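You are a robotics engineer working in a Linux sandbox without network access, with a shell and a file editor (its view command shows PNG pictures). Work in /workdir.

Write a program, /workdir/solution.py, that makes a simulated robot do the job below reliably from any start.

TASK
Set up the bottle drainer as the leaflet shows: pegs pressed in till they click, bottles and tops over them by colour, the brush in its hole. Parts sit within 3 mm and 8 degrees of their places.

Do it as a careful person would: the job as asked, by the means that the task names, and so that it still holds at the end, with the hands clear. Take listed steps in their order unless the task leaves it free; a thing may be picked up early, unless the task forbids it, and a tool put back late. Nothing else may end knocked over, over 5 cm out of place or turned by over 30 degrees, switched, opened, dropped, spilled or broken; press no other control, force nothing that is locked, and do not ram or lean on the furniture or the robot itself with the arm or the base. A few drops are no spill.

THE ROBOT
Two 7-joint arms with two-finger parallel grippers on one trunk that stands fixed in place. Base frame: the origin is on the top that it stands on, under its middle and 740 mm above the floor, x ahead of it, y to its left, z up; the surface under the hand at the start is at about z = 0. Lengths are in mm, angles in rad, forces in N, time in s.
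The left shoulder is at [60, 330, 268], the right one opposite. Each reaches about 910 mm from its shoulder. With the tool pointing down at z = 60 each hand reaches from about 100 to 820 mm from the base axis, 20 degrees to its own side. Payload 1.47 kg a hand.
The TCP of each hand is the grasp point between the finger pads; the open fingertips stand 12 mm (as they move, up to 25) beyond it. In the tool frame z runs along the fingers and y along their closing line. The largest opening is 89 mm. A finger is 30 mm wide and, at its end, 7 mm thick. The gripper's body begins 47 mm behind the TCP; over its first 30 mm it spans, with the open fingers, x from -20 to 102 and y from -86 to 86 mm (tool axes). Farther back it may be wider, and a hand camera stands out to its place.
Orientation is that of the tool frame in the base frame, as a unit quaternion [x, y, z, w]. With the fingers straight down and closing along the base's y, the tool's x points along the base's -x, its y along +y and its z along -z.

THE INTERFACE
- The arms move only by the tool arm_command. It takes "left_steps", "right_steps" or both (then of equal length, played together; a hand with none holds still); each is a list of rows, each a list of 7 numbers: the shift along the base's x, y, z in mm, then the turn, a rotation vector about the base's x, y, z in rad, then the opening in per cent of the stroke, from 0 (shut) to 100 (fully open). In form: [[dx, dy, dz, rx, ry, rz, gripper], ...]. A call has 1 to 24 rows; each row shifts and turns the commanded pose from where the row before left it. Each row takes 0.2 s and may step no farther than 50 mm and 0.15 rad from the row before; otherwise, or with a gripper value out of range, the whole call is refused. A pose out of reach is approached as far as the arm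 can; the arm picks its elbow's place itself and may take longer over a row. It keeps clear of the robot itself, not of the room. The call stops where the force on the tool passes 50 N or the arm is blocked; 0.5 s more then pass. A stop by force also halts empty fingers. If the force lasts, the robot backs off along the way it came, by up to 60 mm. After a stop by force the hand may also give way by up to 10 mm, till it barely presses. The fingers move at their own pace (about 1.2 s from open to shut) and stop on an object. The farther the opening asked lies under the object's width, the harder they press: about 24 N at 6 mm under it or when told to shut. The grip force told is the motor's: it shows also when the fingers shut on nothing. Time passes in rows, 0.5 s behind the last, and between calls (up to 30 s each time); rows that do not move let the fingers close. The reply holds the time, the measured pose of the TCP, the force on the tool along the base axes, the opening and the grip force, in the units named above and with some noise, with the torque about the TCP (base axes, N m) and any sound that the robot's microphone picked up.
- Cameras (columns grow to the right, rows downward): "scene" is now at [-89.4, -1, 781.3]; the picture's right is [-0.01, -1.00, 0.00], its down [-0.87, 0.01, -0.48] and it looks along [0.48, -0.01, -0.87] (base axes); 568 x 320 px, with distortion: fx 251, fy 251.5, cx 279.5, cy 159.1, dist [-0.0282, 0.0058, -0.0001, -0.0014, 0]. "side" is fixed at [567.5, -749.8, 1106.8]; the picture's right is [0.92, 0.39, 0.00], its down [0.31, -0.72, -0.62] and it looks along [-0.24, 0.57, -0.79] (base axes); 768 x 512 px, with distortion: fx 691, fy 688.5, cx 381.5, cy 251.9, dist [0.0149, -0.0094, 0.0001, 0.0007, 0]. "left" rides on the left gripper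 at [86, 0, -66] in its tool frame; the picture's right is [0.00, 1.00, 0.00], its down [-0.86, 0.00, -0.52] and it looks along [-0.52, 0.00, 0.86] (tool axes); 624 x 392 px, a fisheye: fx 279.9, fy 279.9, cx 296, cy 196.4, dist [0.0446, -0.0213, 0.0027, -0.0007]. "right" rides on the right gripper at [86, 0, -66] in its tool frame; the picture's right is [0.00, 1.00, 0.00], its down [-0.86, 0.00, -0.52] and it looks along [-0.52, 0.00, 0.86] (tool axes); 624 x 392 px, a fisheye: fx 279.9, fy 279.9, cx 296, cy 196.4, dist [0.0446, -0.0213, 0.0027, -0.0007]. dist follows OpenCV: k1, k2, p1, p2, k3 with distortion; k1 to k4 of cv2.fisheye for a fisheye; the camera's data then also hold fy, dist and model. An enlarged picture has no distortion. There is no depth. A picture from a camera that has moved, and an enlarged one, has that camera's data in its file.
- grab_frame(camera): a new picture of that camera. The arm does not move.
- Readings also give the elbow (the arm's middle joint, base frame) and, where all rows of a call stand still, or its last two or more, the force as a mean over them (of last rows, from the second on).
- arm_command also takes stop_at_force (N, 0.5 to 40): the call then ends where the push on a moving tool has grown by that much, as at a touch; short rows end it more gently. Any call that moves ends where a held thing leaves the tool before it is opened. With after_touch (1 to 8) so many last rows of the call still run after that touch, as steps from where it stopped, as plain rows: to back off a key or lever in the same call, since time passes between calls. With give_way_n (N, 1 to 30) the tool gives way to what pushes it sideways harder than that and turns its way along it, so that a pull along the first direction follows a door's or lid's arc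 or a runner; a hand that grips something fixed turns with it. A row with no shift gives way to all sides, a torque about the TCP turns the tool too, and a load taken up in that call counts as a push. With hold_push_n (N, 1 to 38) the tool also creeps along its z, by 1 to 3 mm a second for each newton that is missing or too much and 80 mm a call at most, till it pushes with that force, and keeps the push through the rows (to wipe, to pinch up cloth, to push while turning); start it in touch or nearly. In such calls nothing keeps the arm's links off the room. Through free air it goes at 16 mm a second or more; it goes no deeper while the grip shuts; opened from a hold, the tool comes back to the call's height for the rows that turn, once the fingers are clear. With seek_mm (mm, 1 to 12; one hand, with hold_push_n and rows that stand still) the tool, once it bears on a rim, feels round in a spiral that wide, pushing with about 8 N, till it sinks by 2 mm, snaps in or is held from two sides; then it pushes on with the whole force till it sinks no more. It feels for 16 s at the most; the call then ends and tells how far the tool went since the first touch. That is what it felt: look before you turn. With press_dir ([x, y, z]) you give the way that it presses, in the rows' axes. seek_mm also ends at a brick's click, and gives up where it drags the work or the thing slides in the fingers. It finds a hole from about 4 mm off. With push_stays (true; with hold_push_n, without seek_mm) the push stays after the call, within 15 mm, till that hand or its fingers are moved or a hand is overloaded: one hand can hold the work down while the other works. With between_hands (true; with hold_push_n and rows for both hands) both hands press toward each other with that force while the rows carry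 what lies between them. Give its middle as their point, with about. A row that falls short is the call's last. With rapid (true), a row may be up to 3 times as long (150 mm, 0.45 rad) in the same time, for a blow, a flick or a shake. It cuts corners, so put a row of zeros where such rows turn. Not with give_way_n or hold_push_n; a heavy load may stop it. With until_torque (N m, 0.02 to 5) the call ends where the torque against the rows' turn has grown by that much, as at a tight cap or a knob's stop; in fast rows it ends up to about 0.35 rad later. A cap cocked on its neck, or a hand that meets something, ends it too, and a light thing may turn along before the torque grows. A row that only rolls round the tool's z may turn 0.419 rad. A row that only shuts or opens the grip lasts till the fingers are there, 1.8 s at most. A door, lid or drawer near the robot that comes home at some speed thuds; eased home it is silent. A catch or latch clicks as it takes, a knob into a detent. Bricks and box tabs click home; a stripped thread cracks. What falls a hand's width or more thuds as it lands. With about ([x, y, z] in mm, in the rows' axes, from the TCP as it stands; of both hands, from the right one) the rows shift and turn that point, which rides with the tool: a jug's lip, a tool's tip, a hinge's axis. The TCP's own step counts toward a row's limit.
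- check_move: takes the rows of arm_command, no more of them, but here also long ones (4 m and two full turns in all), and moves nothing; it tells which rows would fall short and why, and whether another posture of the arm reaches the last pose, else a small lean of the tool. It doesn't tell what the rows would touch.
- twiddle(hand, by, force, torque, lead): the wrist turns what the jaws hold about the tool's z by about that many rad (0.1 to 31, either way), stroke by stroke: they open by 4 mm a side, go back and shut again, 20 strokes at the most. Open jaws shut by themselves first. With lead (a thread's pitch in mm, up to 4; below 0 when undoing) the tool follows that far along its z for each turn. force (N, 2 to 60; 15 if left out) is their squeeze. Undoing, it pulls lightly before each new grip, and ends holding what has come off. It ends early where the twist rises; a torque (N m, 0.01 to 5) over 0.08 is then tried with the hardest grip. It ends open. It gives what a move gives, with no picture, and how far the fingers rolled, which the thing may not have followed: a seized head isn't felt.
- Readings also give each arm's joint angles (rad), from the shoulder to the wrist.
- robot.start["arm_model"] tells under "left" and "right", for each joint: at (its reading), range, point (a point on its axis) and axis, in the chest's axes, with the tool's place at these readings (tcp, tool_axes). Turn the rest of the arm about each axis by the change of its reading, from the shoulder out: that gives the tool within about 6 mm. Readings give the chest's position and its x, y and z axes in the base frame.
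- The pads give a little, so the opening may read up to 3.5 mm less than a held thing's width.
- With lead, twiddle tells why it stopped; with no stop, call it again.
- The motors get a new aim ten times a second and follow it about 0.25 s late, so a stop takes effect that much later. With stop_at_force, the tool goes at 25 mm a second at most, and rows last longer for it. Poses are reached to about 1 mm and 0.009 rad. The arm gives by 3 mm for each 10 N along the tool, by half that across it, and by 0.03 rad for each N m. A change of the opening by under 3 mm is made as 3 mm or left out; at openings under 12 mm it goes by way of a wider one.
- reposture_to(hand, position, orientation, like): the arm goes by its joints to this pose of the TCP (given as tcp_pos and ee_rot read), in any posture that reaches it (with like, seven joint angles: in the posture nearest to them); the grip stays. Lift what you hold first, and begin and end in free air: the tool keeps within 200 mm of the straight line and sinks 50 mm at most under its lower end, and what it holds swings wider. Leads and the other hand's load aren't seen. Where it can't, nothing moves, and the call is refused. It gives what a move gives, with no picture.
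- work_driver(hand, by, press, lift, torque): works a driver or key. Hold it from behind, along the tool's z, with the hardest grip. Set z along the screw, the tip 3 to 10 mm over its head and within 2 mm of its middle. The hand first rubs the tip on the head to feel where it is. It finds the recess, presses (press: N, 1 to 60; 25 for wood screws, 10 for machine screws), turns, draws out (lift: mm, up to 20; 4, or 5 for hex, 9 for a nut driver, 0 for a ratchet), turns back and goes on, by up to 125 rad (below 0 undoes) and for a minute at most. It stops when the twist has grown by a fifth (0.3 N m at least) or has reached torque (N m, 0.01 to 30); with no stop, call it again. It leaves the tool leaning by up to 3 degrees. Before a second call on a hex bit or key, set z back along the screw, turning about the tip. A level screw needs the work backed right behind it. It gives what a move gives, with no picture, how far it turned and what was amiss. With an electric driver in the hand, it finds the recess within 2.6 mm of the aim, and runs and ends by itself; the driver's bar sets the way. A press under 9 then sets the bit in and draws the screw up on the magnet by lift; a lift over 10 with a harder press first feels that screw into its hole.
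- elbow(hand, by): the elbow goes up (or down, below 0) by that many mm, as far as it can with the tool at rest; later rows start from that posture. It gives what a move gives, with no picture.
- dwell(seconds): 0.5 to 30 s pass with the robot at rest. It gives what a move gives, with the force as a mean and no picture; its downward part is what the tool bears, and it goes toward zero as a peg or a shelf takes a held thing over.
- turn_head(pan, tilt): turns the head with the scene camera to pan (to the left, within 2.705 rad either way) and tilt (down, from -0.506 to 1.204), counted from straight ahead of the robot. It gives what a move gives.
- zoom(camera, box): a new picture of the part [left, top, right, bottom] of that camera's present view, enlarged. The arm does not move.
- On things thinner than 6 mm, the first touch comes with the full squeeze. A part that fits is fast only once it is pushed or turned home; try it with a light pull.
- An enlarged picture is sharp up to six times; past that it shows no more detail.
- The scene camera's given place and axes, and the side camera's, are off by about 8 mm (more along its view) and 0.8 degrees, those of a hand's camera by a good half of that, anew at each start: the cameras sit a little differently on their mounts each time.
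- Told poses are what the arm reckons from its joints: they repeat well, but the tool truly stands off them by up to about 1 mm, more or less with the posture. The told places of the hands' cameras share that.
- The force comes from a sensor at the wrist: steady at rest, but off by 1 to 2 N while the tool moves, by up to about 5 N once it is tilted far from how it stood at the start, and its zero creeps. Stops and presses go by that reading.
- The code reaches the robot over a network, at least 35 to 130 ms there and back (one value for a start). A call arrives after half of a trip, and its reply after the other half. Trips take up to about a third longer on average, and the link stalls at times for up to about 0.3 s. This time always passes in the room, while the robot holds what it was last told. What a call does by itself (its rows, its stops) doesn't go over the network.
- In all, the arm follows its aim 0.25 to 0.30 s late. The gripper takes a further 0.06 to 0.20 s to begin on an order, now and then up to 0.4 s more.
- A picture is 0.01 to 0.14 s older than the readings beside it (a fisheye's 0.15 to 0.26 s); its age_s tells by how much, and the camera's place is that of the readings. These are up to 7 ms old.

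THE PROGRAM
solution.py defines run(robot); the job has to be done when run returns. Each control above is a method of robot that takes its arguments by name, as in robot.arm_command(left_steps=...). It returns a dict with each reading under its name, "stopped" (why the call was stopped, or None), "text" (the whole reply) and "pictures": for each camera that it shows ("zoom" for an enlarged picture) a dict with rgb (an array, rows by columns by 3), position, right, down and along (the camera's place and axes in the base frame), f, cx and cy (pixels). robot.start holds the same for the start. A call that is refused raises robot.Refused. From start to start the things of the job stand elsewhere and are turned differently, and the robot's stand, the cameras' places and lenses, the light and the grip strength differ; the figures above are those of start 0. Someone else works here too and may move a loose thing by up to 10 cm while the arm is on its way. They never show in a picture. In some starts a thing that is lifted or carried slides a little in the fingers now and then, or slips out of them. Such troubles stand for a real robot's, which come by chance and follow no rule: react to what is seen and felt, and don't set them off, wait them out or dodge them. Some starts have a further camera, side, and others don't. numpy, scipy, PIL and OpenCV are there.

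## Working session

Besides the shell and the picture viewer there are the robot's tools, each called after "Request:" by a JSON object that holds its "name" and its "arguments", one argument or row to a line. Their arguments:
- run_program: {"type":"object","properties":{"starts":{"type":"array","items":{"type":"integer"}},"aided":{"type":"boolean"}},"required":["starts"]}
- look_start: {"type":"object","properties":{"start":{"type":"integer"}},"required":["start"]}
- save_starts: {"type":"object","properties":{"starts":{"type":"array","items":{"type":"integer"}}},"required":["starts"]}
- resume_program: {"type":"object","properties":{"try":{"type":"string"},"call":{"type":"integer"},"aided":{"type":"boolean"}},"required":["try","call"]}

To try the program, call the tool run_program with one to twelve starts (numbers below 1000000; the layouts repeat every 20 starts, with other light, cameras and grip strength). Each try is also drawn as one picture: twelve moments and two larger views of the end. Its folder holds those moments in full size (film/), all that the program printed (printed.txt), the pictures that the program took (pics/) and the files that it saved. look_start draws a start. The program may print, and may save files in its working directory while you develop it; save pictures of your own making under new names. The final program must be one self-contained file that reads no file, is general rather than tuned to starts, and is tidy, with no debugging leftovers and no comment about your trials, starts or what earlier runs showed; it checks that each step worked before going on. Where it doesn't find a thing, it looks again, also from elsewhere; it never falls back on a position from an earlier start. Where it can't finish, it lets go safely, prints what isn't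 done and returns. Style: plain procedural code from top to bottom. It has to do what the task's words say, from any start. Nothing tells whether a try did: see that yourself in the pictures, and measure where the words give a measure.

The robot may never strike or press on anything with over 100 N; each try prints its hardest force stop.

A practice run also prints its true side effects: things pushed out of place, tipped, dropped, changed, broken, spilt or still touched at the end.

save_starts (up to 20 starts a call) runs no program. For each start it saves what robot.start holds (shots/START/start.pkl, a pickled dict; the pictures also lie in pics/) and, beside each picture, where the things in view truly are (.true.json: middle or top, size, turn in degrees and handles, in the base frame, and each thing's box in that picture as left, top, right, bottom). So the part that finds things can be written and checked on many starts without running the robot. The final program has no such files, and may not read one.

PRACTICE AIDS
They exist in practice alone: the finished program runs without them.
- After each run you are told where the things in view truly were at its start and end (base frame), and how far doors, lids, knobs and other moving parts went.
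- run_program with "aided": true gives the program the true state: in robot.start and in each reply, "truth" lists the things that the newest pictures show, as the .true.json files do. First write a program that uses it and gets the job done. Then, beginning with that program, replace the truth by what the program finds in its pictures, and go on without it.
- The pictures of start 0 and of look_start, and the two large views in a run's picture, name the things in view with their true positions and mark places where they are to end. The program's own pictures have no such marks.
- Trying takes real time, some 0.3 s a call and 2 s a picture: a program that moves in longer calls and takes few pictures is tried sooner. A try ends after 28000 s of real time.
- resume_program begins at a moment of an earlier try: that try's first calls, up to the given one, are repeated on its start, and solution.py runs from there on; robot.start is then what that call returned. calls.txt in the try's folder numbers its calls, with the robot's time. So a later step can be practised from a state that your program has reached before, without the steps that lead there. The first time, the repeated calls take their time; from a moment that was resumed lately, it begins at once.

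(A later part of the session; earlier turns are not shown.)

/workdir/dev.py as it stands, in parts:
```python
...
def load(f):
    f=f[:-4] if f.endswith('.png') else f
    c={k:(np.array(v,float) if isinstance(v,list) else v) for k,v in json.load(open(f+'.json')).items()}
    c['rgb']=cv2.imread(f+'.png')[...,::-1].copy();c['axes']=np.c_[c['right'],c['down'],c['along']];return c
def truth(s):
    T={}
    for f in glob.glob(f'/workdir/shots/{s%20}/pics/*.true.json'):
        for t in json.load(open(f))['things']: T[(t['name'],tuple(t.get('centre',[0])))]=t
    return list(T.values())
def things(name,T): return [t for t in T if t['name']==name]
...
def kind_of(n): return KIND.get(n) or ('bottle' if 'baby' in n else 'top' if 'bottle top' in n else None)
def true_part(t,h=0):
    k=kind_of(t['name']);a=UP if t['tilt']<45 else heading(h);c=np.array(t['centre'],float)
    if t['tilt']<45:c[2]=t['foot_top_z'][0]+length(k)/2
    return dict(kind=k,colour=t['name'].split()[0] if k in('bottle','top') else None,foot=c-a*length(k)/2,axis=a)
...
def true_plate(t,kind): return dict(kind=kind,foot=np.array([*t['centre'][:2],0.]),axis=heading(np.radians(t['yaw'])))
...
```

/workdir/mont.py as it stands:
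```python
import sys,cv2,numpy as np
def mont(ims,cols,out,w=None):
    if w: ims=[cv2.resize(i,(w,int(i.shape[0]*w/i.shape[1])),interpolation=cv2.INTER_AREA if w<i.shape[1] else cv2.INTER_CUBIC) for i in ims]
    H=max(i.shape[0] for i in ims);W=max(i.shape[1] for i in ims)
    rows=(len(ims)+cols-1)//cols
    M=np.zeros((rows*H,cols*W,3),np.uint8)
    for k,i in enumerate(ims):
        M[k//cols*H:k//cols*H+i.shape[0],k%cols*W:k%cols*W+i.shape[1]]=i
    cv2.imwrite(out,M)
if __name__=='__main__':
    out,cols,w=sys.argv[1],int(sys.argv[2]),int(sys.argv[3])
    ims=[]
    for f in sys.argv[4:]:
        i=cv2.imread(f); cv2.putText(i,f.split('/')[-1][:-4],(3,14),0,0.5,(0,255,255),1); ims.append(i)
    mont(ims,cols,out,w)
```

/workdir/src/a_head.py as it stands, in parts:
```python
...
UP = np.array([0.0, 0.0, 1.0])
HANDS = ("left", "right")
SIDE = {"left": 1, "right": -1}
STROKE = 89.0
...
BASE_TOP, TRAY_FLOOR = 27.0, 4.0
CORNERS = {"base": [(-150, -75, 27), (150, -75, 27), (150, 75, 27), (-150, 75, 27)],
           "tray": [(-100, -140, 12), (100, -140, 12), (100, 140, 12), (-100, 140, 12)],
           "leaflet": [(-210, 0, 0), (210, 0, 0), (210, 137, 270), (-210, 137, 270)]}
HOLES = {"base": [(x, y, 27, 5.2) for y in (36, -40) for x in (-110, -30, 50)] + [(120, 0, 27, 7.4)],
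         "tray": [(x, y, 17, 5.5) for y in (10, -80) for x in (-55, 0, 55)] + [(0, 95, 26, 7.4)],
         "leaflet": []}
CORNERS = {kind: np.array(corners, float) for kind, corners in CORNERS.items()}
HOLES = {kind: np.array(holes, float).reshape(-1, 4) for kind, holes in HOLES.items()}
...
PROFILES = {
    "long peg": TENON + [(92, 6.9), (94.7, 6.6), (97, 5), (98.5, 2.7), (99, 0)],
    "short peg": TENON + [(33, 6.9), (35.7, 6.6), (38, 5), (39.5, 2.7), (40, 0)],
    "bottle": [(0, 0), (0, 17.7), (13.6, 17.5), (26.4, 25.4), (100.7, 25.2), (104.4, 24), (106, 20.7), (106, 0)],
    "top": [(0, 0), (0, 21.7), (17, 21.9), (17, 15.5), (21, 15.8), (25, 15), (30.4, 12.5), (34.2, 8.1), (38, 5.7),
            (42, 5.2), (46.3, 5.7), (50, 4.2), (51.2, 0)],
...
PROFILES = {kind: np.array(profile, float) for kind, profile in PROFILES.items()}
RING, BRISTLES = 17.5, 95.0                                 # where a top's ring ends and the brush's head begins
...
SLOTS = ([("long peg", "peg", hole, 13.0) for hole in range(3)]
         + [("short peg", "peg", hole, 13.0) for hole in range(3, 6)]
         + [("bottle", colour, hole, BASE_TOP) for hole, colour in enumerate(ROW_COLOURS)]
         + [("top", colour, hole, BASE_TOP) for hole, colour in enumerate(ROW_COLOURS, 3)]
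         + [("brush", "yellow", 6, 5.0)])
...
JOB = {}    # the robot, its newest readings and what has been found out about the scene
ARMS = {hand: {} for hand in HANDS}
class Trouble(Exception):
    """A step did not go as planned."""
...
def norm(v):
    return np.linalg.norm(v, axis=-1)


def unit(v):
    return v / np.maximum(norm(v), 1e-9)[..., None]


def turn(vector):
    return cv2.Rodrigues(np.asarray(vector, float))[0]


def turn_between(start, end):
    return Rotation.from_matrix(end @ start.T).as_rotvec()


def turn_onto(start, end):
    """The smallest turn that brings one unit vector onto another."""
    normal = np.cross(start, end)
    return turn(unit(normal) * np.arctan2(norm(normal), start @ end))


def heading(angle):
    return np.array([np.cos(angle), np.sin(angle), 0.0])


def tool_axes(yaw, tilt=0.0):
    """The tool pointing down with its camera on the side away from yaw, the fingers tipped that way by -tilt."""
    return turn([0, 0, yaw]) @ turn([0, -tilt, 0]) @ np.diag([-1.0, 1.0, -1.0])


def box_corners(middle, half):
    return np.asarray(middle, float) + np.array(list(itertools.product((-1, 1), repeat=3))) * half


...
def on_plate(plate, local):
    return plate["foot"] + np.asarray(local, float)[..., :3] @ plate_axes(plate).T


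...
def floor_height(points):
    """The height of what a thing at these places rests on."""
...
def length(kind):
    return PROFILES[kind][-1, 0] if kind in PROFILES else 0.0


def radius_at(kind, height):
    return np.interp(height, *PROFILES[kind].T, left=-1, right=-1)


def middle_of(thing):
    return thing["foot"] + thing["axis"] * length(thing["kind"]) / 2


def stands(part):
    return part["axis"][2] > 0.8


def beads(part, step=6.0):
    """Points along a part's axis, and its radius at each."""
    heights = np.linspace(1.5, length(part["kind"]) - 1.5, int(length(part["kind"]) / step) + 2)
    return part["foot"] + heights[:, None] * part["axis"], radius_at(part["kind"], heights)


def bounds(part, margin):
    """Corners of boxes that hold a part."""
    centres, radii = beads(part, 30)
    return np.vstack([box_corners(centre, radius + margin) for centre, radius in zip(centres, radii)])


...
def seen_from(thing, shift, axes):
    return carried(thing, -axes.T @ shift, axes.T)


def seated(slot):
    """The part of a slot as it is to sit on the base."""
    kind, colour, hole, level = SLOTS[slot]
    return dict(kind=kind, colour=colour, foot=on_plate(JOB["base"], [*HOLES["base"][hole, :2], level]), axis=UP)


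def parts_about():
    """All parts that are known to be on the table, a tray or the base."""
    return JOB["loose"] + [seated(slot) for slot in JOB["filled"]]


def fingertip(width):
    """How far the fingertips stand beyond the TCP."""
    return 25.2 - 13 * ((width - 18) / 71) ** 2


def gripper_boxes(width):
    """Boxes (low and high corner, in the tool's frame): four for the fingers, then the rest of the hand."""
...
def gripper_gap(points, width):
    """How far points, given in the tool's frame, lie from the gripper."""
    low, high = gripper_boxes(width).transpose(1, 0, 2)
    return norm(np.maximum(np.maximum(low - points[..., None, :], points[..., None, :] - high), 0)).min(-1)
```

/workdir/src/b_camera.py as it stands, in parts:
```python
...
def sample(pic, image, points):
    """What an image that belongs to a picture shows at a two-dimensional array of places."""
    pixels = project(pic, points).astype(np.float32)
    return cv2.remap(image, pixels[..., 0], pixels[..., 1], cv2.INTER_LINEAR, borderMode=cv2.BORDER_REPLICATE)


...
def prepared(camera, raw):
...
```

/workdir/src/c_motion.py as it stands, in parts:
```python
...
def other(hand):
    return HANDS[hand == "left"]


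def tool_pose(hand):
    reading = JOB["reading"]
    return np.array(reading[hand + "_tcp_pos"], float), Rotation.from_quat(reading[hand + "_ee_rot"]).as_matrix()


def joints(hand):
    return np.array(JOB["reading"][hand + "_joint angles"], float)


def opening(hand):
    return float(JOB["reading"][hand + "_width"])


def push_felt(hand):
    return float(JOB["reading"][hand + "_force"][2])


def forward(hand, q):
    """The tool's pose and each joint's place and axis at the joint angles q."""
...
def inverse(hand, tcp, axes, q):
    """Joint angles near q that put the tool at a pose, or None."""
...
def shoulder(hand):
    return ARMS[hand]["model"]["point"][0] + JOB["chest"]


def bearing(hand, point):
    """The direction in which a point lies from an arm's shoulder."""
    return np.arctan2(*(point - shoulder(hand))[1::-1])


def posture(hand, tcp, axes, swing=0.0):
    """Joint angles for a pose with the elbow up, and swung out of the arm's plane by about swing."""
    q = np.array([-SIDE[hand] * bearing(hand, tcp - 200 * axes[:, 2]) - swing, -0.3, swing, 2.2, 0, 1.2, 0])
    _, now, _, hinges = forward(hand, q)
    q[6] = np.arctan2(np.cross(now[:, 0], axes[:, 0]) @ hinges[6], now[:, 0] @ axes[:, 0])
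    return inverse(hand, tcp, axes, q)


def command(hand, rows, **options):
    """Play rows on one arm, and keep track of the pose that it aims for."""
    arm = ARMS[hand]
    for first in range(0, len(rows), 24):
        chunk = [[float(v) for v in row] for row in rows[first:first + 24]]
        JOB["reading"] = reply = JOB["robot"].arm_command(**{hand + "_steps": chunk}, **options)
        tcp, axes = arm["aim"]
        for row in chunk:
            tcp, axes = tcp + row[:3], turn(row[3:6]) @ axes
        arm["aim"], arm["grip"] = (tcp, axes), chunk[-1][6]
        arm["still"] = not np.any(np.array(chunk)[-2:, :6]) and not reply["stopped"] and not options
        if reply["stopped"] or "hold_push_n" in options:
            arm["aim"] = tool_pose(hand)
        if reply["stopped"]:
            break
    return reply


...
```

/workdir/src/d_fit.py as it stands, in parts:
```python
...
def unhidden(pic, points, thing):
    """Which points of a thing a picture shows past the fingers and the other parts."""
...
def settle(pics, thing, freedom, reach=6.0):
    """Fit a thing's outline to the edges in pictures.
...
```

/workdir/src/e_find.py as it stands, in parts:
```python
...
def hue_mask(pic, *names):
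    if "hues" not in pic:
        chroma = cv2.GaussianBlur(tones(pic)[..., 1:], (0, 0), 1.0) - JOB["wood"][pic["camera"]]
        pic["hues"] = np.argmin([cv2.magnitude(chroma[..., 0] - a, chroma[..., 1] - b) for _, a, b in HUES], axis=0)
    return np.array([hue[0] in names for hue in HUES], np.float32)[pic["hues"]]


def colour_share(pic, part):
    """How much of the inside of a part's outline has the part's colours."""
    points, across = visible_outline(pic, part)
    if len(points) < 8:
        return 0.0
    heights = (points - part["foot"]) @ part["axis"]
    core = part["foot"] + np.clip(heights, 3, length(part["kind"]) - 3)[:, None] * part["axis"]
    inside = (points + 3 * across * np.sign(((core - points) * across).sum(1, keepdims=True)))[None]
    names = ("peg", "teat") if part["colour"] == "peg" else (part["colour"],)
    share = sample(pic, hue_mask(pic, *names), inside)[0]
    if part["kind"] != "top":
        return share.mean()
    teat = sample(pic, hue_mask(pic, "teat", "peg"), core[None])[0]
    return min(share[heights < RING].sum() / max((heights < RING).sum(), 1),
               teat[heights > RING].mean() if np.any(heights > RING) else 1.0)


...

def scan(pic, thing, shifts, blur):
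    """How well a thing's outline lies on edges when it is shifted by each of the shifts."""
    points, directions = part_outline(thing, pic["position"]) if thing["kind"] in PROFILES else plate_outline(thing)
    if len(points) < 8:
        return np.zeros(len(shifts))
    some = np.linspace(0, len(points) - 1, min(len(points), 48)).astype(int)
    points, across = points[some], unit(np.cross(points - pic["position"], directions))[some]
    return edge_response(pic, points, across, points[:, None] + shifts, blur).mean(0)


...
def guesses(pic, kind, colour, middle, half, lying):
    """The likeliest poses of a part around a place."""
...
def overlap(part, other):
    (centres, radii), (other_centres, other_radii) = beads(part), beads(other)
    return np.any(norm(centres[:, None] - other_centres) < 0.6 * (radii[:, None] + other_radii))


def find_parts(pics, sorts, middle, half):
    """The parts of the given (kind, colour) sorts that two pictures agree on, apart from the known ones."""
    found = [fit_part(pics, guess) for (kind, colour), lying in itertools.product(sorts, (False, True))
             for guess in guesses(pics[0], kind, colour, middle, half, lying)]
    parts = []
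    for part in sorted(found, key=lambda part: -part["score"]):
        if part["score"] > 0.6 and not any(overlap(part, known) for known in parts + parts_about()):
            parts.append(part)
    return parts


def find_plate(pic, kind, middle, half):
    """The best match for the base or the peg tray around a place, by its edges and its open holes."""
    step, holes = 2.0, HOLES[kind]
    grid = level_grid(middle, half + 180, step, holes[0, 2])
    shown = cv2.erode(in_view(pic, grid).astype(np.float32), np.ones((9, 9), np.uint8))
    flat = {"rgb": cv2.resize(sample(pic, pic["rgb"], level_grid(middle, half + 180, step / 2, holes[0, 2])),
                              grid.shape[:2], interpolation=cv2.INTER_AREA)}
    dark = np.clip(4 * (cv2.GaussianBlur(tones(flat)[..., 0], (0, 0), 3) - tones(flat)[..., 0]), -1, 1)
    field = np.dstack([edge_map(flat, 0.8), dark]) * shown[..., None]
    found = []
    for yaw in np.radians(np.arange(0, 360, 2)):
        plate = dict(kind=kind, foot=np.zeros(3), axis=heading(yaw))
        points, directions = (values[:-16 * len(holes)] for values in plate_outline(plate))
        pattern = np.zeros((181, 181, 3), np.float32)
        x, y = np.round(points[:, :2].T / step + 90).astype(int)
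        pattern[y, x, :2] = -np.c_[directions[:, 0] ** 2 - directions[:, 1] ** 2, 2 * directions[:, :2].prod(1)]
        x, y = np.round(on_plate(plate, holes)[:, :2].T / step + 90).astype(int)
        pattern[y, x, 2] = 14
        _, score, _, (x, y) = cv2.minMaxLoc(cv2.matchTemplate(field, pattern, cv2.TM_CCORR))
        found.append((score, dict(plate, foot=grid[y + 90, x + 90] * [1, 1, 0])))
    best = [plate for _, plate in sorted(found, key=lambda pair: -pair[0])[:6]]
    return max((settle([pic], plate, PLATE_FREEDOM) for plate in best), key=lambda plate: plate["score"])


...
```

View /workdir/tmp/m.png

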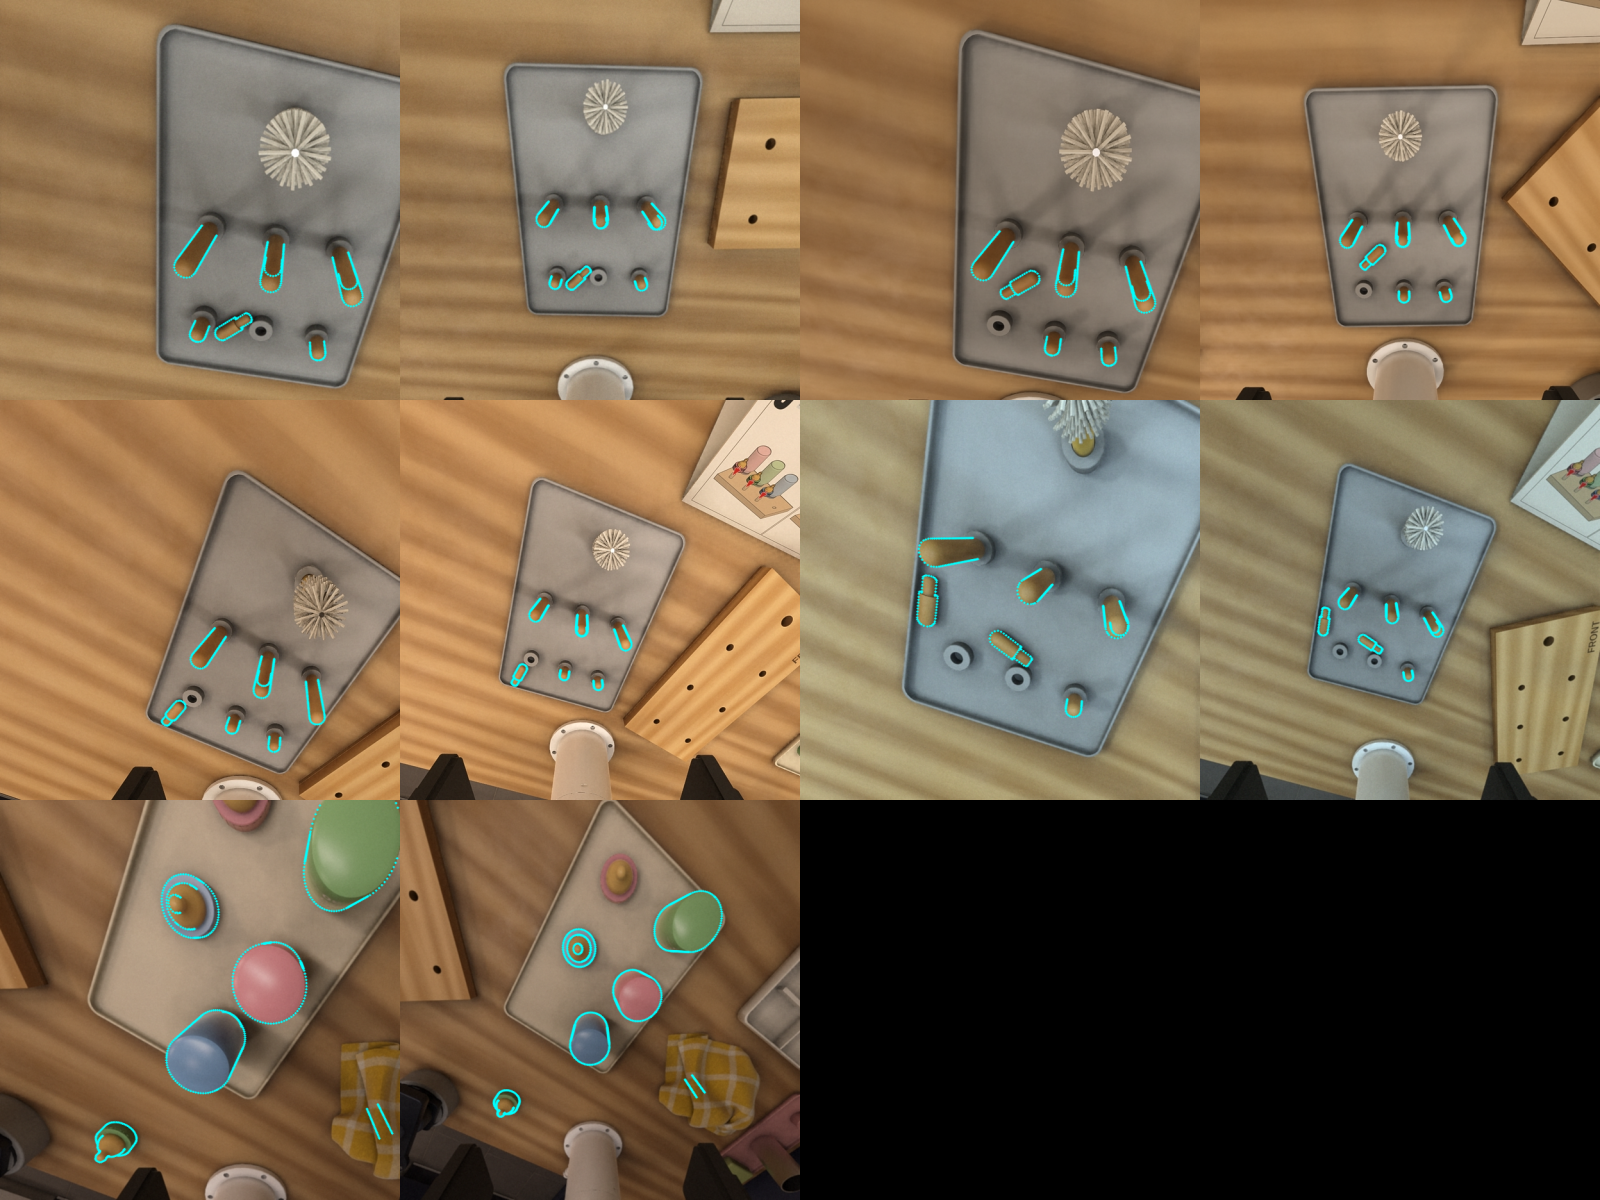

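```bash
cd /workdir && python3 - <<'EOF'
s=open('src/a_head.py').read()
a=s.index('def tool_axes');b=s.index('def box_corners')
s=s[:a]+'''def azimuth(vector):
    return np.arctan2(vector[1], vector[0])


def tool_axes(yaw, tilt=0.0):
    """The tool pointing down with its camera on the side of yaw, and the fingers tipped that way by tilt."""
    return turn([0, 0, yaw]) @ turn([0, -tilt, 0]) @ np.diag([1.0, -1.0, -1.0])


'''+s[b:]
s=s.replace('''def bounds(part''','''def lowest(part):
    centres, radii = beads(part, 2)
    return min(centres[:, 2] - radii * norm(part["axis"][:2])) - 1.5 * abs(part["axis"][2])


def bounds(part''')
open('src/a_head.py','w').write(s)

s=open('src/e_find.py').read()
a=s.index('    inside = (points + 3');b=s.index('def scan(')
s=s[:a]+'''    inward = 3 * across * np.sign(((core - points) * across).sum(1, keepdims=True))
    names = ("peg", "teat") if part["colour"] == "peg" else (part["colour"],)
    inside, outside = sample(pic, hue_mask(pic, *names), np.stack([points + inward, points - inward]))
    if part["kind"] != "top":
        return np.mean(inside - 0.6 * outside)
    teat = sample(pic, hue_mask(pic, "teat", "peg"), core[None])[0]
    return min(shares.mean() for shares in (inside[heights < RING], teat[heights > RING]) if len(shares))


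def freedom_of(part, height):
    """The ways in which a part that is at rest may be off; height is the doubt about its level."""
    if stands(part):
        return np.diag([6, 6, height, 0.004, 0.004, 0])
    pitch = 0.15 if part["kind"] in ("top", "brush") else 0.02
    return np.vstack([np.diag([6, 6, height, 0, 0, 0.3]), np.r_[0, 0, 0, pitch * np.cross(UP, part["axis"])]])


def fit_part(pics, part, doubt):
    """A resting part's pose refined in pictures; its score is zero where its colours or its level are wrong."""
    part = settle(pics, part, freedom_of(part, doubt))
    if part["score"] < 0.45 or np.mean([colour_share(pic, part) for pic in pics]) < 0.35:
        return dict(part, score=0.0)
    floor = floor_height(middle_of(part))
    drop = min((lowest(part) - level for level in (floor, max(floor, TRAY_FLOOR))), key=abs)
    if abs(drop) > 6:
        return dict(part, score=0.0)
    sight = unit(middle_of(part) - pics[0]["position"])
    return settle(pics, dict(part, foot=part["foot"] - drop * sight / sight[2]), freedom_of(part, 0.2), 3)


'''+s[b:]
a=s.index('def find_parts');b=s.index('def find_plate')
s=s[:a]+'''def missing_sorts():
    """The (kind, colour) of each part that has not been found, the tall ones first."""
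    sorts = [slot[:2] for slot in SLOTS]
    for part in parts_about() + [arm["held"] for arm in ARMS.values() if arm["held"]]:
        sorts.remove((part["kind"], part["colour"]))
    return sorted(sorts, key=lambda sort: -length(sort[0]))


def find_parts(pics, middle, half):
    """Add to the loose parts those missing ones that two pictures agree on."""
    for kind, colour in dict.fromkeys(missing_sorts()):
        found = [fit_part(pics, guess, 3) for pic, lying in itertools.product(pics, (False, True))
                 for guess in guesses(pic, kind, colour, middle, half, lying)]
        for part in sorted(found, key=lambda part: -part["score"]):
            shown = [unhidden(pic, beads(part)[0], part).mean() for pic in pics]
            if (part["score"] > 0.6 and (kind, colour) in missing_sorts() and min(shown) > 0.3
                    and not any(overlap(part, known) for known in parts_about())):
                JOB["loose"].append(part)


'''+s[b:]
open('src/e_find.py','w').write(s)

s=open('src/c_motion.py').read()
s=s.replace('return np.arctan2(*(point - shoulder(hand))[1::-1])','return azimuth(point - shoulder(hand))')
s=s.replace('''def push_felt(hand):
    return float(JOB["reading"][hand + "_force"][2])''','''def force(hand):
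    return np.array(JOB["reading"][hand + "_force"], float)''')
s=s.replace('np.linalg.norm(','norm(')
a=s.index('def command(');s=s[:a]+'''def take_reply(hand, reply):
    """Keep a reply's readings and sounds, and notice when a held part has left the fingers."""
    JOB["reading"], held = reply, ARMS[hand]["held"]
    JOB["clicked"] |= "snap" in str(reply.get("heard"))
    if held and opening(hand) < held["width"] - 5:
        ARMS[hand].update(held=None, aim=tool_pose(hand), still=False)
        JOB["hints"].insert(0, tool_pose(hand)[0])
        raise Trouble(f"the {held['kind']} slipped out of the fingers")


def command(hand, rows, **options):
    """Play rows on one arm and keep track of the pose that it aims for; tell whether all were played."""
    arm = ARMS[hand]
    for first in range(0, len(rows), 24):
        chunk = [[float(v) for v in row] for row in rows[first:first + 24]]
        reply = JOB["robot"].arm_command(**{hand + "_steps": chunk}, **options)
        tcp, axes = arm["aim"]
        for row in chunk:
            tcp, axes = tcp + row[:3], turn(row[3:6]) @ axes
        arm["aim"], arm["grip"] = (tcp, axes), chunk[-1][6]
        arm["still"] = not np.any(np.array(chunk)[-2:, :6]) and not reply["stopped"] and not options
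        take_reply(hand, reply)
        if reply["stopped"]:
            arm["aim"] = tool_pose(hand)
            return False
    return True


def rest_rows(hand, count):
    return [[0] * 6 + [ARMS[hand]["grip"]]] * count


def come_to_rest(hand):
    if not ARMS[hand]["still"]:
        command(hand, rest_rows(hand, 2))


def rows_through(hand, poses, step, spin=0.14):
    """Rows from the present aim through a list of poses; a pose that is repeated makes a pause."""
    tcp, axes = ARMS[hand]["aim"]
    rows = []
    for goal, goal_axes in poses:
        shift, twist = goal - tcp, turn_between(axes, goal_axes)
        count = int(np.ceil(max(norm(shift) / step, norm(twist) / spin, 1e-6)))
        rows += [[*(shift / count), *(twist / count), ARMS[hand]["grip"]]] * count
        tcp, axes = goal, goal_axes
    return rows


def move(hand, tcp, axes=None, step=25.0, **options):
    axes = ARMS[hand]["aim"][1] if axes is None else axes
    return command(hand, rows_through(hand, [(tcp, axes)], step), **options)


def set_opening(hand, width):
    grip = float(np.clip(100 * width / STROKE, 0, 100))
    if grip != ARMS[hand]["grip"]:
        command(hand, [[0] * 6 + [grip]])


def verdict(hand, poses):
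    """What the robot says about reaching these poses one after the other."""
    rows = [[float(v) for v in row] for row in rows_through(hand, poses, np.inf, np.inf)]
    return JOB["robot"].check_move(**{hand + "_steps": rows})["text"]


def in_reach(hand, poses):
    return "would fall short" not in verdict(hand, poses)


def reposture(hand, tcp, axes, q):
    try:
        reply = JOB["robot"].reposture_to(hand=hand, position=tcp.tolist(), like=q.tolist(),
                                          orientation=Rotation.from_matrix(axes).as_quat().tolist())
    except JOB["robot"].Refused as refusal:
        raise Trouble(f"the {hand} arm cannot get there: {refusal}") from None
    take_reply(hand, reply)
    ARMS[hand].update(aim=tool_pose(hand), still=False)


def wake(robot):
    start = robot.start
    JOB.clear()
    JOB.update(robot=robot, reading=start, chest=np.array(start["chest position"], float), loose=[], filled=[],
               hints=[], wood={}, clicked=False)
    for hand, arm in ARMS.items():
        arm.clear()
        arm.update(model={key: np.array(value, float) for key, value in start["arm_model"][hand].items()},
                   aim=tool_pose(hand), grip=100.0, still=True, fix=np.zeros(6), held=None, parked=False)
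    JOB["lenses"] = {camera: prepared(camera, start["pictures"][camera]) for camera in HANDS + ("scene",)}


'''
open('src/c_motion.py','w').write(s)
EOF
cat > src/f_plan.py <<'EOF'
# ---------------------------------------------------------------- room to move in

MAP_ORIGIN, MAP_SIZE = np.array([-400, -1100]), (2200, 1400)
MARGINS = {1.0: 3.0, 2.5: 1.5, 5.0: 0.7, 10.0: 0.25, 20.0: 0.0}     # room beside the hand, and what it costs


def height_map(margin, without=None):
    """The height of what stands at each millimetre of the table, every thing widened by margin."""
    shapes = [(400, [shoulder(hand)], 66) for hand in HANDS] + [(800, [np.zeros(3)], 45)]
    for part in parts_about():
        if part is not without:
            shapes += [(centre[2] + radius * norm(part["axis"][:2]) + 3 * abs(part["axis"][2]), [centre], radius)
                       for centre, radius in zip(*beads(part, 4))]
    if "base" in JOB:
        shapes.append((BASE_TOP, on_plate(JOB["base"], CORNERS["base"]), 0))
    if "tray" in JOB:
        rim = on_plate(JOB["tray"], CORNERS["tray"] * [0.98, 0.986, 1])
        shapes += [(TRAY_FLOOR, rim, 0)] + [(12, side, 2) for side in zip(rim, np.roll(rim, 1, 0))]
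        shapes += [(hole[2], [on_plate(JOB["tray"], hole)], hole[3] + 6) for hole in HOLES["tray"]]
    if "leaflet" in JOB:
        corners = on_plate(JOB["leaflet"], CORNERS["leaflet"])
        for share in np.linspace(0, 1, 20):
            line = corners[:2] + share * (corners[:1:-1] - corners[:2])
            shapes.append((line[0, 2] + 10, [*line, *(corners[2:] + [60, 0, 0])], 12))
    heights = np.zeros(MAP_SIZE, np.float32)
    for height, corners, radius in sorted(shapes, key=lambda shape: shape[0]):
        around = np.array([heading(angle) for angle in np.arange(24) * np.pi / 12]) * (radius + margin - 0.4)
        outline = ((np.array(corners)[:, None] + around)[..., :2] - MAP_ORIGIN).reshape(-1, 2)
        cv2.fillConvexPoly(heights, cv2.convexHull(np.round(8 * outline).astype(np.int32)), float(height), shift=3)
    return heights


def gripper_points(width):
    """Points all over the gripper, in the tool's frame; those on the fingers lie closest together."""
    points = []
    for index, (low, high) in enumerate(gripper_boxes(width)):
        counts = np.ceil((high - low) / (2.5 if index < 4 else 11)).astype(int) + 1
        grid = np.stack(np.meshgrid(*map(np.linspace, low, high, counts)), -1).reshape(-1, 3)
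        points.append(grid[np.any((grid == low) | (grid == high), axis=1)])
    return np.vstack(points)


def load_points(hand):
    """Points on a gripper and on what it holds, in the tool's frame."""
    held = ARMS[hand]["held"]
    return np.vstack([gripper_points(opening(hand))] + ([bounds(held, 0)] if held else []))


def depth_in(heights, points, tcp, axes):
    """How far the tool has to rise from a pose for its points to be clear of a height map."""
    places = points @ axes.T + tcp
    cells = np.clip(np.round(places[:, :2] - MAP_ORIGIN).astype(int), 0, np.array(MAP_SIZE[::-1]) - 1)
    return (heights[cells[:, 1], cells[:, 0]] - places[:, 2]).max()


def cramp(maps, points, tcp, axes):
    """The cost of a pose for want of room."""
    cost = np.inf
    for margin, heights in maps.items():
        if depth_in(heights, points, tcp, axes) > 0.4:
            break
        cost = MARGINS[margin]
    return cost


def hover_over(points, tcp, axes, level):
    """The place straight above tcp at which the lowest of the tool's points is at level."""
    return np.array([*tcp[:2], max(level - (points @ axes[2]).min(), tcp[2])])


# ---------------------------------------------------------------- getting about

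PARKED = np.array([-0.09, -0.75, -0.85, 2.0, -0.55, 1.67, -2.6])


def any_posture(hand, tcp, axes, rise=0.0):
    """Joint angles, at rise above a pose, from which the arm gets down to it; or None."""
    if norm(tcp - 270 * axes[:, 2] - shoulder(hand)) > 720:
        return None
    for swing in (0, 0.7, -0.7, 1.4, -1.4):
        q = posture(hand, tcp, axes, swing)
        q = None if q is None else inverse(hand, tcp + rise * UP, axes, q)
        if q is not None and forward(hand, q)[2][3, 2] > 300:
            return q
    return None


def way_to(hand, tcp, axes, q):
    """Poses from the present aim to a goal: straight if it is near, else as the joints would swing."""
    start, start_axes = ARMS[hand]["aim"]
    shares = np.linspace(0, 1, 13)
    if norm((tcp - start)[:2]) < 220 and abs(q - joints(hand))[[4, 6]].max() < 1.5:
        swung = [(start, start_axes)] * len(shares)
    else:
        swung = [forward(hand, joints(hand) + share * (q - joints(hand)))[:2] for share in shares]
    ends = [(start - swung[0][0], turn_between(swung[0][1], start_axes)),
            (tcp - swung[-1][0], turn_between(swung[-1][1], axes))]
    return [(place + (1 - share) * ends[0][0] + share * ends[1][0],
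             turn((1 - share) * ends[0][1] + share * ends[1][1]) @ spin) for share, (place, spin) in zip(shares, swung)]


def travel(hand, tcp, axes, q, below=None):
    """Go up, across and down to a pose, in a posture from which the place below it can be reached."""
    park(other(hand))
    ARMS[hand]["parked"] = False
    start, start_axes = ARMS[hand]["aim"]
    points, heights, way = load_points(hand), height_map(25), way_to(hand, tcp, axes, q)
    level = max(start[2], tcp[2], *(place[2] + depth_in(heights, points, place, spin) + 20 for place, spin in way))
    way = [(np.array([*place[:2], level]), spin) for place, spin in way]
    poses, onward = way[:1] + way + way[-1:] + [(tcp, axes)], [] if below is None else [(below, axes)]
    if level < 460 and in_reach(hand, poses + onward):
        if not command(hand, rows_through(hand, poses, 30 if ARMS[hand]["held"] else 45) + rest_rows(hand, 2)):
            raise Trouble(f"the {hand} arm was stopped on its way")
        return
    level = max(tcp[2], 230 + norm(points[points[:, 2] > 0]).max())
    move(hand, np.array([*start[:2], max(level, start[2])]))
    high = np.array([*tcp[:2], level])
    raised = inverse(hand, high, axes, q)
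    reposture(hand, high, axes, q if raised is None else raised)
    if not (in_reach(hand, [(tcp, axes)] + onward) and move(hand, tcp, axes)):
        raise Trouble(f"the {hand} arm cannot get down there")


def park(hand):
    """Fold an arm back to its own side, out of the other's way and of the scene camera's view."""
    if not ARMS[hand]["parked"]:
        tcp = ARMS[hand]["aim"][0]
        move(hand, np.array([*tcp[:2], max(tcp[2], 380)]), step=45)
        reposture(hand, np.array([120.0, SIDE[hand] * 690, 380]), tool_axes(-SIDE[hand] * 1.74), PARKED)
        ARMS[hand]["parked"] = True


# ---------------------------------------------------------------- choosing grasps

YAWS = np.arange(24) * np.pi / 12
HOLD_LOW = {"long peg": 45, "short peg": 17.5, "bottle": 66, "top": 5, "brush": 108}    # fingertips over the foot
HOLD_LYING = {"long peg": range(50, 92, 8), "short peg": np.arange(22, 37, 1.5), "bottle": range(60, 100, 10),
              "top": range(9, 22, 3), "brush": range(120, 146, 8)}                      # their low corner from it


def grip_width(kind):
    return 2 * PROFILES[kind][:, 1].max()


def finger_corners(width):
    return np.array([[-15, 0, fingertip(width)], [15, 0, fingertip(width)]])


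def grasps(part, upright):
    """Ways to take a part, as (cost, the part in the tool's frame, opening, orientations of the tool)."""
    kind, width = part["kind"], grip_width(part["kind"])
    found = []
    if stands(part):
        for tilt in (0, 0.25, -0.25, 0.5, -0.5, 0.75, 1.0):
            axis, pad = tool_axes(0, tilt)[2], np.array([-9 * np.clip(2 * tilt, -1, 1), 0, fingertip(width) - 6])
            height = HOLD_LOW[kind] + ((pad - finger_corners(width)) @ axis).max()
            found.append((2 * abs(tilt), dict(part, foot=pad - height * axis, axis=axis), width + 10,
                          [tool_axes(yaw, tilt) for yaw in YAWS]))
        return found
    tilts = (-0.66, -0.52, -0.4, 0.7, 0.84, 0.98, 1.12) if upright else (0, 0.35, -0.35, 0.7, 1.0)
    floor = lowest(part)
    for tilt, end, gap in itertools.product(tilts, (1,) if upright else (1, -1), (2, 4)):
        axes = tool_axes(azimuth(-end * np.sign(tilt + 1e-6) * part["axis"]), tilt)
        corner = np.array([-15 * np.sign(tilt), 0, fingertip(width)])
        for along in HOLD_LYING[kind] if upright else length(kind) * np.linspace(0.2, 0.9, 15):
            spot = part["foot"] + along * part["axis"]
            tcp = np.array([*spot[:2], max(floor + 0.3, spot[2] - 12)]) - axes @ corner
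            cost = 0.3 * (gap < 3) + (0 if upright else abs(tilt))
            found.append((cost, seen_from(part, tcp, axes), width + 2 * gap + 1, [axes]))
    if kind == "short peg" and not upright:
        for end, tilt, aside in itertools.product((1, -1), (0, 0.5, 0.9), (-10, -5, 0, 5, 10)):
            axes = tool_axes(azimuth(part["axis"]) + end * np.pi / 2, tilt)
            corner = np.array([aside if tilt == 0 else -15, 0, fingertip(length(kind))])
            tcp = np.array([*middle_of(part)[:2], floor + 0.3]) - axes @ corner
            found.append((1 + tilt + 0.05 * abs(aside), seen_from(part, tcp, axes), length(kind) + 5, [axes]))
    return found


def pinch(held):
    """The heights over a held part's foot between which the pads touch it at its widest."""
    heights = np.arange(0, length(held["kind"]), 0.5)
    line = held["foot"] + heights[:, None] * held["axis"]
    tip = fingertip(grip_width(held["kind"]))
    return heights[(abs(line[:, 0]) < 15) & (abs(line[:, 2] - tip + 20) < 20)
                   & (2 * radius_at(held["kind"], heights) > grip_width(held["kind"]) - 0.6)]


def placings(held, goal):
    """Poses of the tool that bring a held part to a goal, or as near above it as the fingers allow."""
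    if stands(goal):
        options = [tool_axes(yaw, np.arctan2(held["axis"][0], -held["axis"][2])) for yaw in YAWS]
    else:
        options = [turn([0, 0, azimuth(goal["axis"]) - azimuth(held["axes"] @ held["axis"])]) @ held["axes"]]
    poses = []
    for axes in options:
        axes = turn_onto(axes @ held["axis"], goal["axis"]) @ axes
        tcp = goal["foot"] - axes @ held["foot"]
        short = floor_height(goal["foot"]) + 1 - tcp[2] - (finger_corners(grip_width(held["kind"])) @ axes[2]).min()
        if short < (8 if held["colour"] == "peg" else 2):
            poses.append((tcp + max(short, 0) * UP, axes))
    return poses


def easiest(hand, poses, maps, points, level):
    """The roomiest and least twisted of some poses that the arm reaches, as (cost, tcp, axes, hover, joints)."""
    rated = []
    for tcp, axes in poses:
        outward = heading(bearing(hand, tcp))
        twist = np.arccos(np.clip(np.cross(UP, axes[:, 1]) @ outward, -1, 1))
        strain = abs(norm((tcp - 270 * axes[:, 2] - shoulder(hand))[:2]) - 380)
        turned = norm(turn_between(ARMS[hand]["aim"][1], axes)) > 0.15
        rated.append((cramp(maps, points, tcp, axes) + 0.06 * twist ** 2 + (strain / 250) ** 4 + 0.2 * turned, tcp, axes))
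    for cost, tcp, axes in sorted(rated, key=lambda option: option[0]):
        if cost < np.inf and not any(hand == barred[0] and norm(tcp - barred[1]) < 30
                                     and norm(turn_between(axes, barred[2])) < 0.3 for barred in JOB["barred"]):
            hover = hover_over(points, tcp, axes, level)
            q = any_posture(hand, tcp, axes, hover[2] - tcp[2])
            if q is not None:
                return cost, tcp, axes, hover, q
    return None


def best_plan(part, goal):
    """The easiest way to bring a part to a goal with one hand, or None."""
    maps = {margin: height_map(margin, part) for margin in MARGINS}
    level = max(125, beads(part)[0][:, 2].max() + 30)
    best = None
    for cost, held, width, options in sorted(grasps(part, stands(goal)), key=lambda grasp: grasp[0]):
        centres, radii = beads(held)
        touch = len(pinch(held)) / 2 if abs(held["axis"][1]) < 0.5 else 10
        if touch < 7 or min(gripper_gap(centres, width) - radii) < 1.5 - 2 * (abs(held["axis"][1]) > 0.5):
            continue
        cost += 0.1 * max(11 - touch, 0)
        points, held = gripper_points(width), dict(held, axes=options[0])
        for hand in HANDS:
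            if best and cost >= best["cost"]:
                continue
            pick = easiest(hand, [(part["foot"] - axes @ held["foot"], axes) for axes in options], maps, points, level)
            if pick and not (best and cost + pick[0] >= best["cost"]):
                place = easiest(hand, placings(held, goal), maps, points, 125)
                if place and not (best and cost + pick[0] + place[0] >= best["cost"]):
                    best = dict(cost=cost + pick[0] + place[0], hand=hand, width=width, pick=pick[1:], place=place[1:])
    return best


EOF
sed -i 's/hints=\[\], wood={}/hints=[], barred=[], wood={}/' src/c_motion.py
cat >> dev.py <<'EOF'
def offline(s):
    class R0: start=pickle.load(open(f'/workdir/shots/{s%20}/start.pkl','rb'))
    wake(R0);T=truth(s);JOB['base']=true_plate(things('drainer base',T)[0],'base')
    L=things('drainer leaflet',T)
    if L:JOB['leaflet']=true_plate(L[0],'leaflet');JOB['leaflet']['foot'][0]-=96
    lp=things('long peg',T);tr=dict(kind='tray',foot=np.r_[np.mean([t['centre'][:2] for t in lp],0),0],axis=heading(np.radians(lp[0]['yaw'])));tr['foot']=on_plate(tr,[0,-10,0]);JOB['tray']=tr
    return T
def tilt_of(R): return np.degrees(np.arctan2(R[2,0],-R[2,2]))
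EOF
cat > t7.py <<'EOF'
from dev import *
import time
for s in map(int,sys.argv[1:]):
    T=offline(s);JOB['loose']=[true_part(t,np.random.rand()*6.28) for t in T if kind_of(t['name'])];out=[];t0=time.time()
    for i,sl in enumerate(SLOTS):
        c=sorted([p for p in JOB['loose'] if p['kind']==sl[0] and p['colour'] in(None,sl[1])],key=lambda p:not stands(p))
        if not c:continue
        p=c[0];p['colour']=sl[1];pl=best_plan(p,seated(i))
        out.append(sl[0][:2]+('' if stands(p) else '_')+(':%s%d/%.1f'%(pl['hand'][0],tilt_of(pl['pick'][1]),pl['cost']) if pl else ':NONE'))
        JOB['loose']=[q for q in JOB['loose'] if q is not p];JOB['filled'].append(i)
    print(s,*out,'%.0fs'%(time.time()-t0))
EOF
python3 t7.py 0 3 5 13 15 19 2>&1 | tail -12
```

```text
0 lo:l0/0.6 lo:l0/0.7 lo:l0/0.4 sh:l0/0.5 sh_:NONE sh_:NONE bo:r0/0.4 bo:r0/0.4 bo:r-14/1.0 to:r0/1.3 to:r-14/1.4 to:r0/1.2 br:l0/0.4 5s
3 lo:l0/0.4 lo:l0/0.7 lo:l0/0.4 sh:l0/1.0 sh_:l56/1.0 sh_:NONE bo:r0/0.9 bo:r0/0.5 bo:r-28/2.1 to:r14/1.4 to:r0/1.3 to:r0/1.2 br:l0/0.4 6s
5 lo:l-14/1.1 lo:l0/0.9 lo:l0/0.5 sh:l-14/1.1 sh:l-14/1.1 sh_:l-29/1.3 bo:r0/0.8 bo:r0/0.9 bo:l0/1.1 to:r0/1.2 to:l0/1.2 to:l0/1.2 br:l0/0.4 10s
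13 lo:l0/0.5 lo:r0/0.7 lo:r0/0.4 sh:l0/0.7 sh_:NONE sh_:NONE bo:r0/0.5 bo:r0/0.4 bo:r0/0.7 to:r28/2.6 to:r0/1.6 to:r0/1.1 br:r0/0.7 6s
15 lo:l0/0.5 lo:l0/0.7 lo:l0/0.4 sh:l0/0.6 sh_:NONE sh_:NONE bo:r0/0.4 bo:r0/0.5 bo:l0/0.7 to:r0/1.2 to:l0/1.1 to:l0/1.3 br:l0/0.4 4s
19 lo:l0/0.5 lo:l0/0.8 lo:l0/0.5 sh:l-14/1.1 sh_:NONE sh_:NONE bo:r0/0.5 bo:r0/0.4 bo:r-14/1.2 to:r-14/1.4 to:r-28/2.2 to:r0/1.2 br:l0/0.4 8s
```

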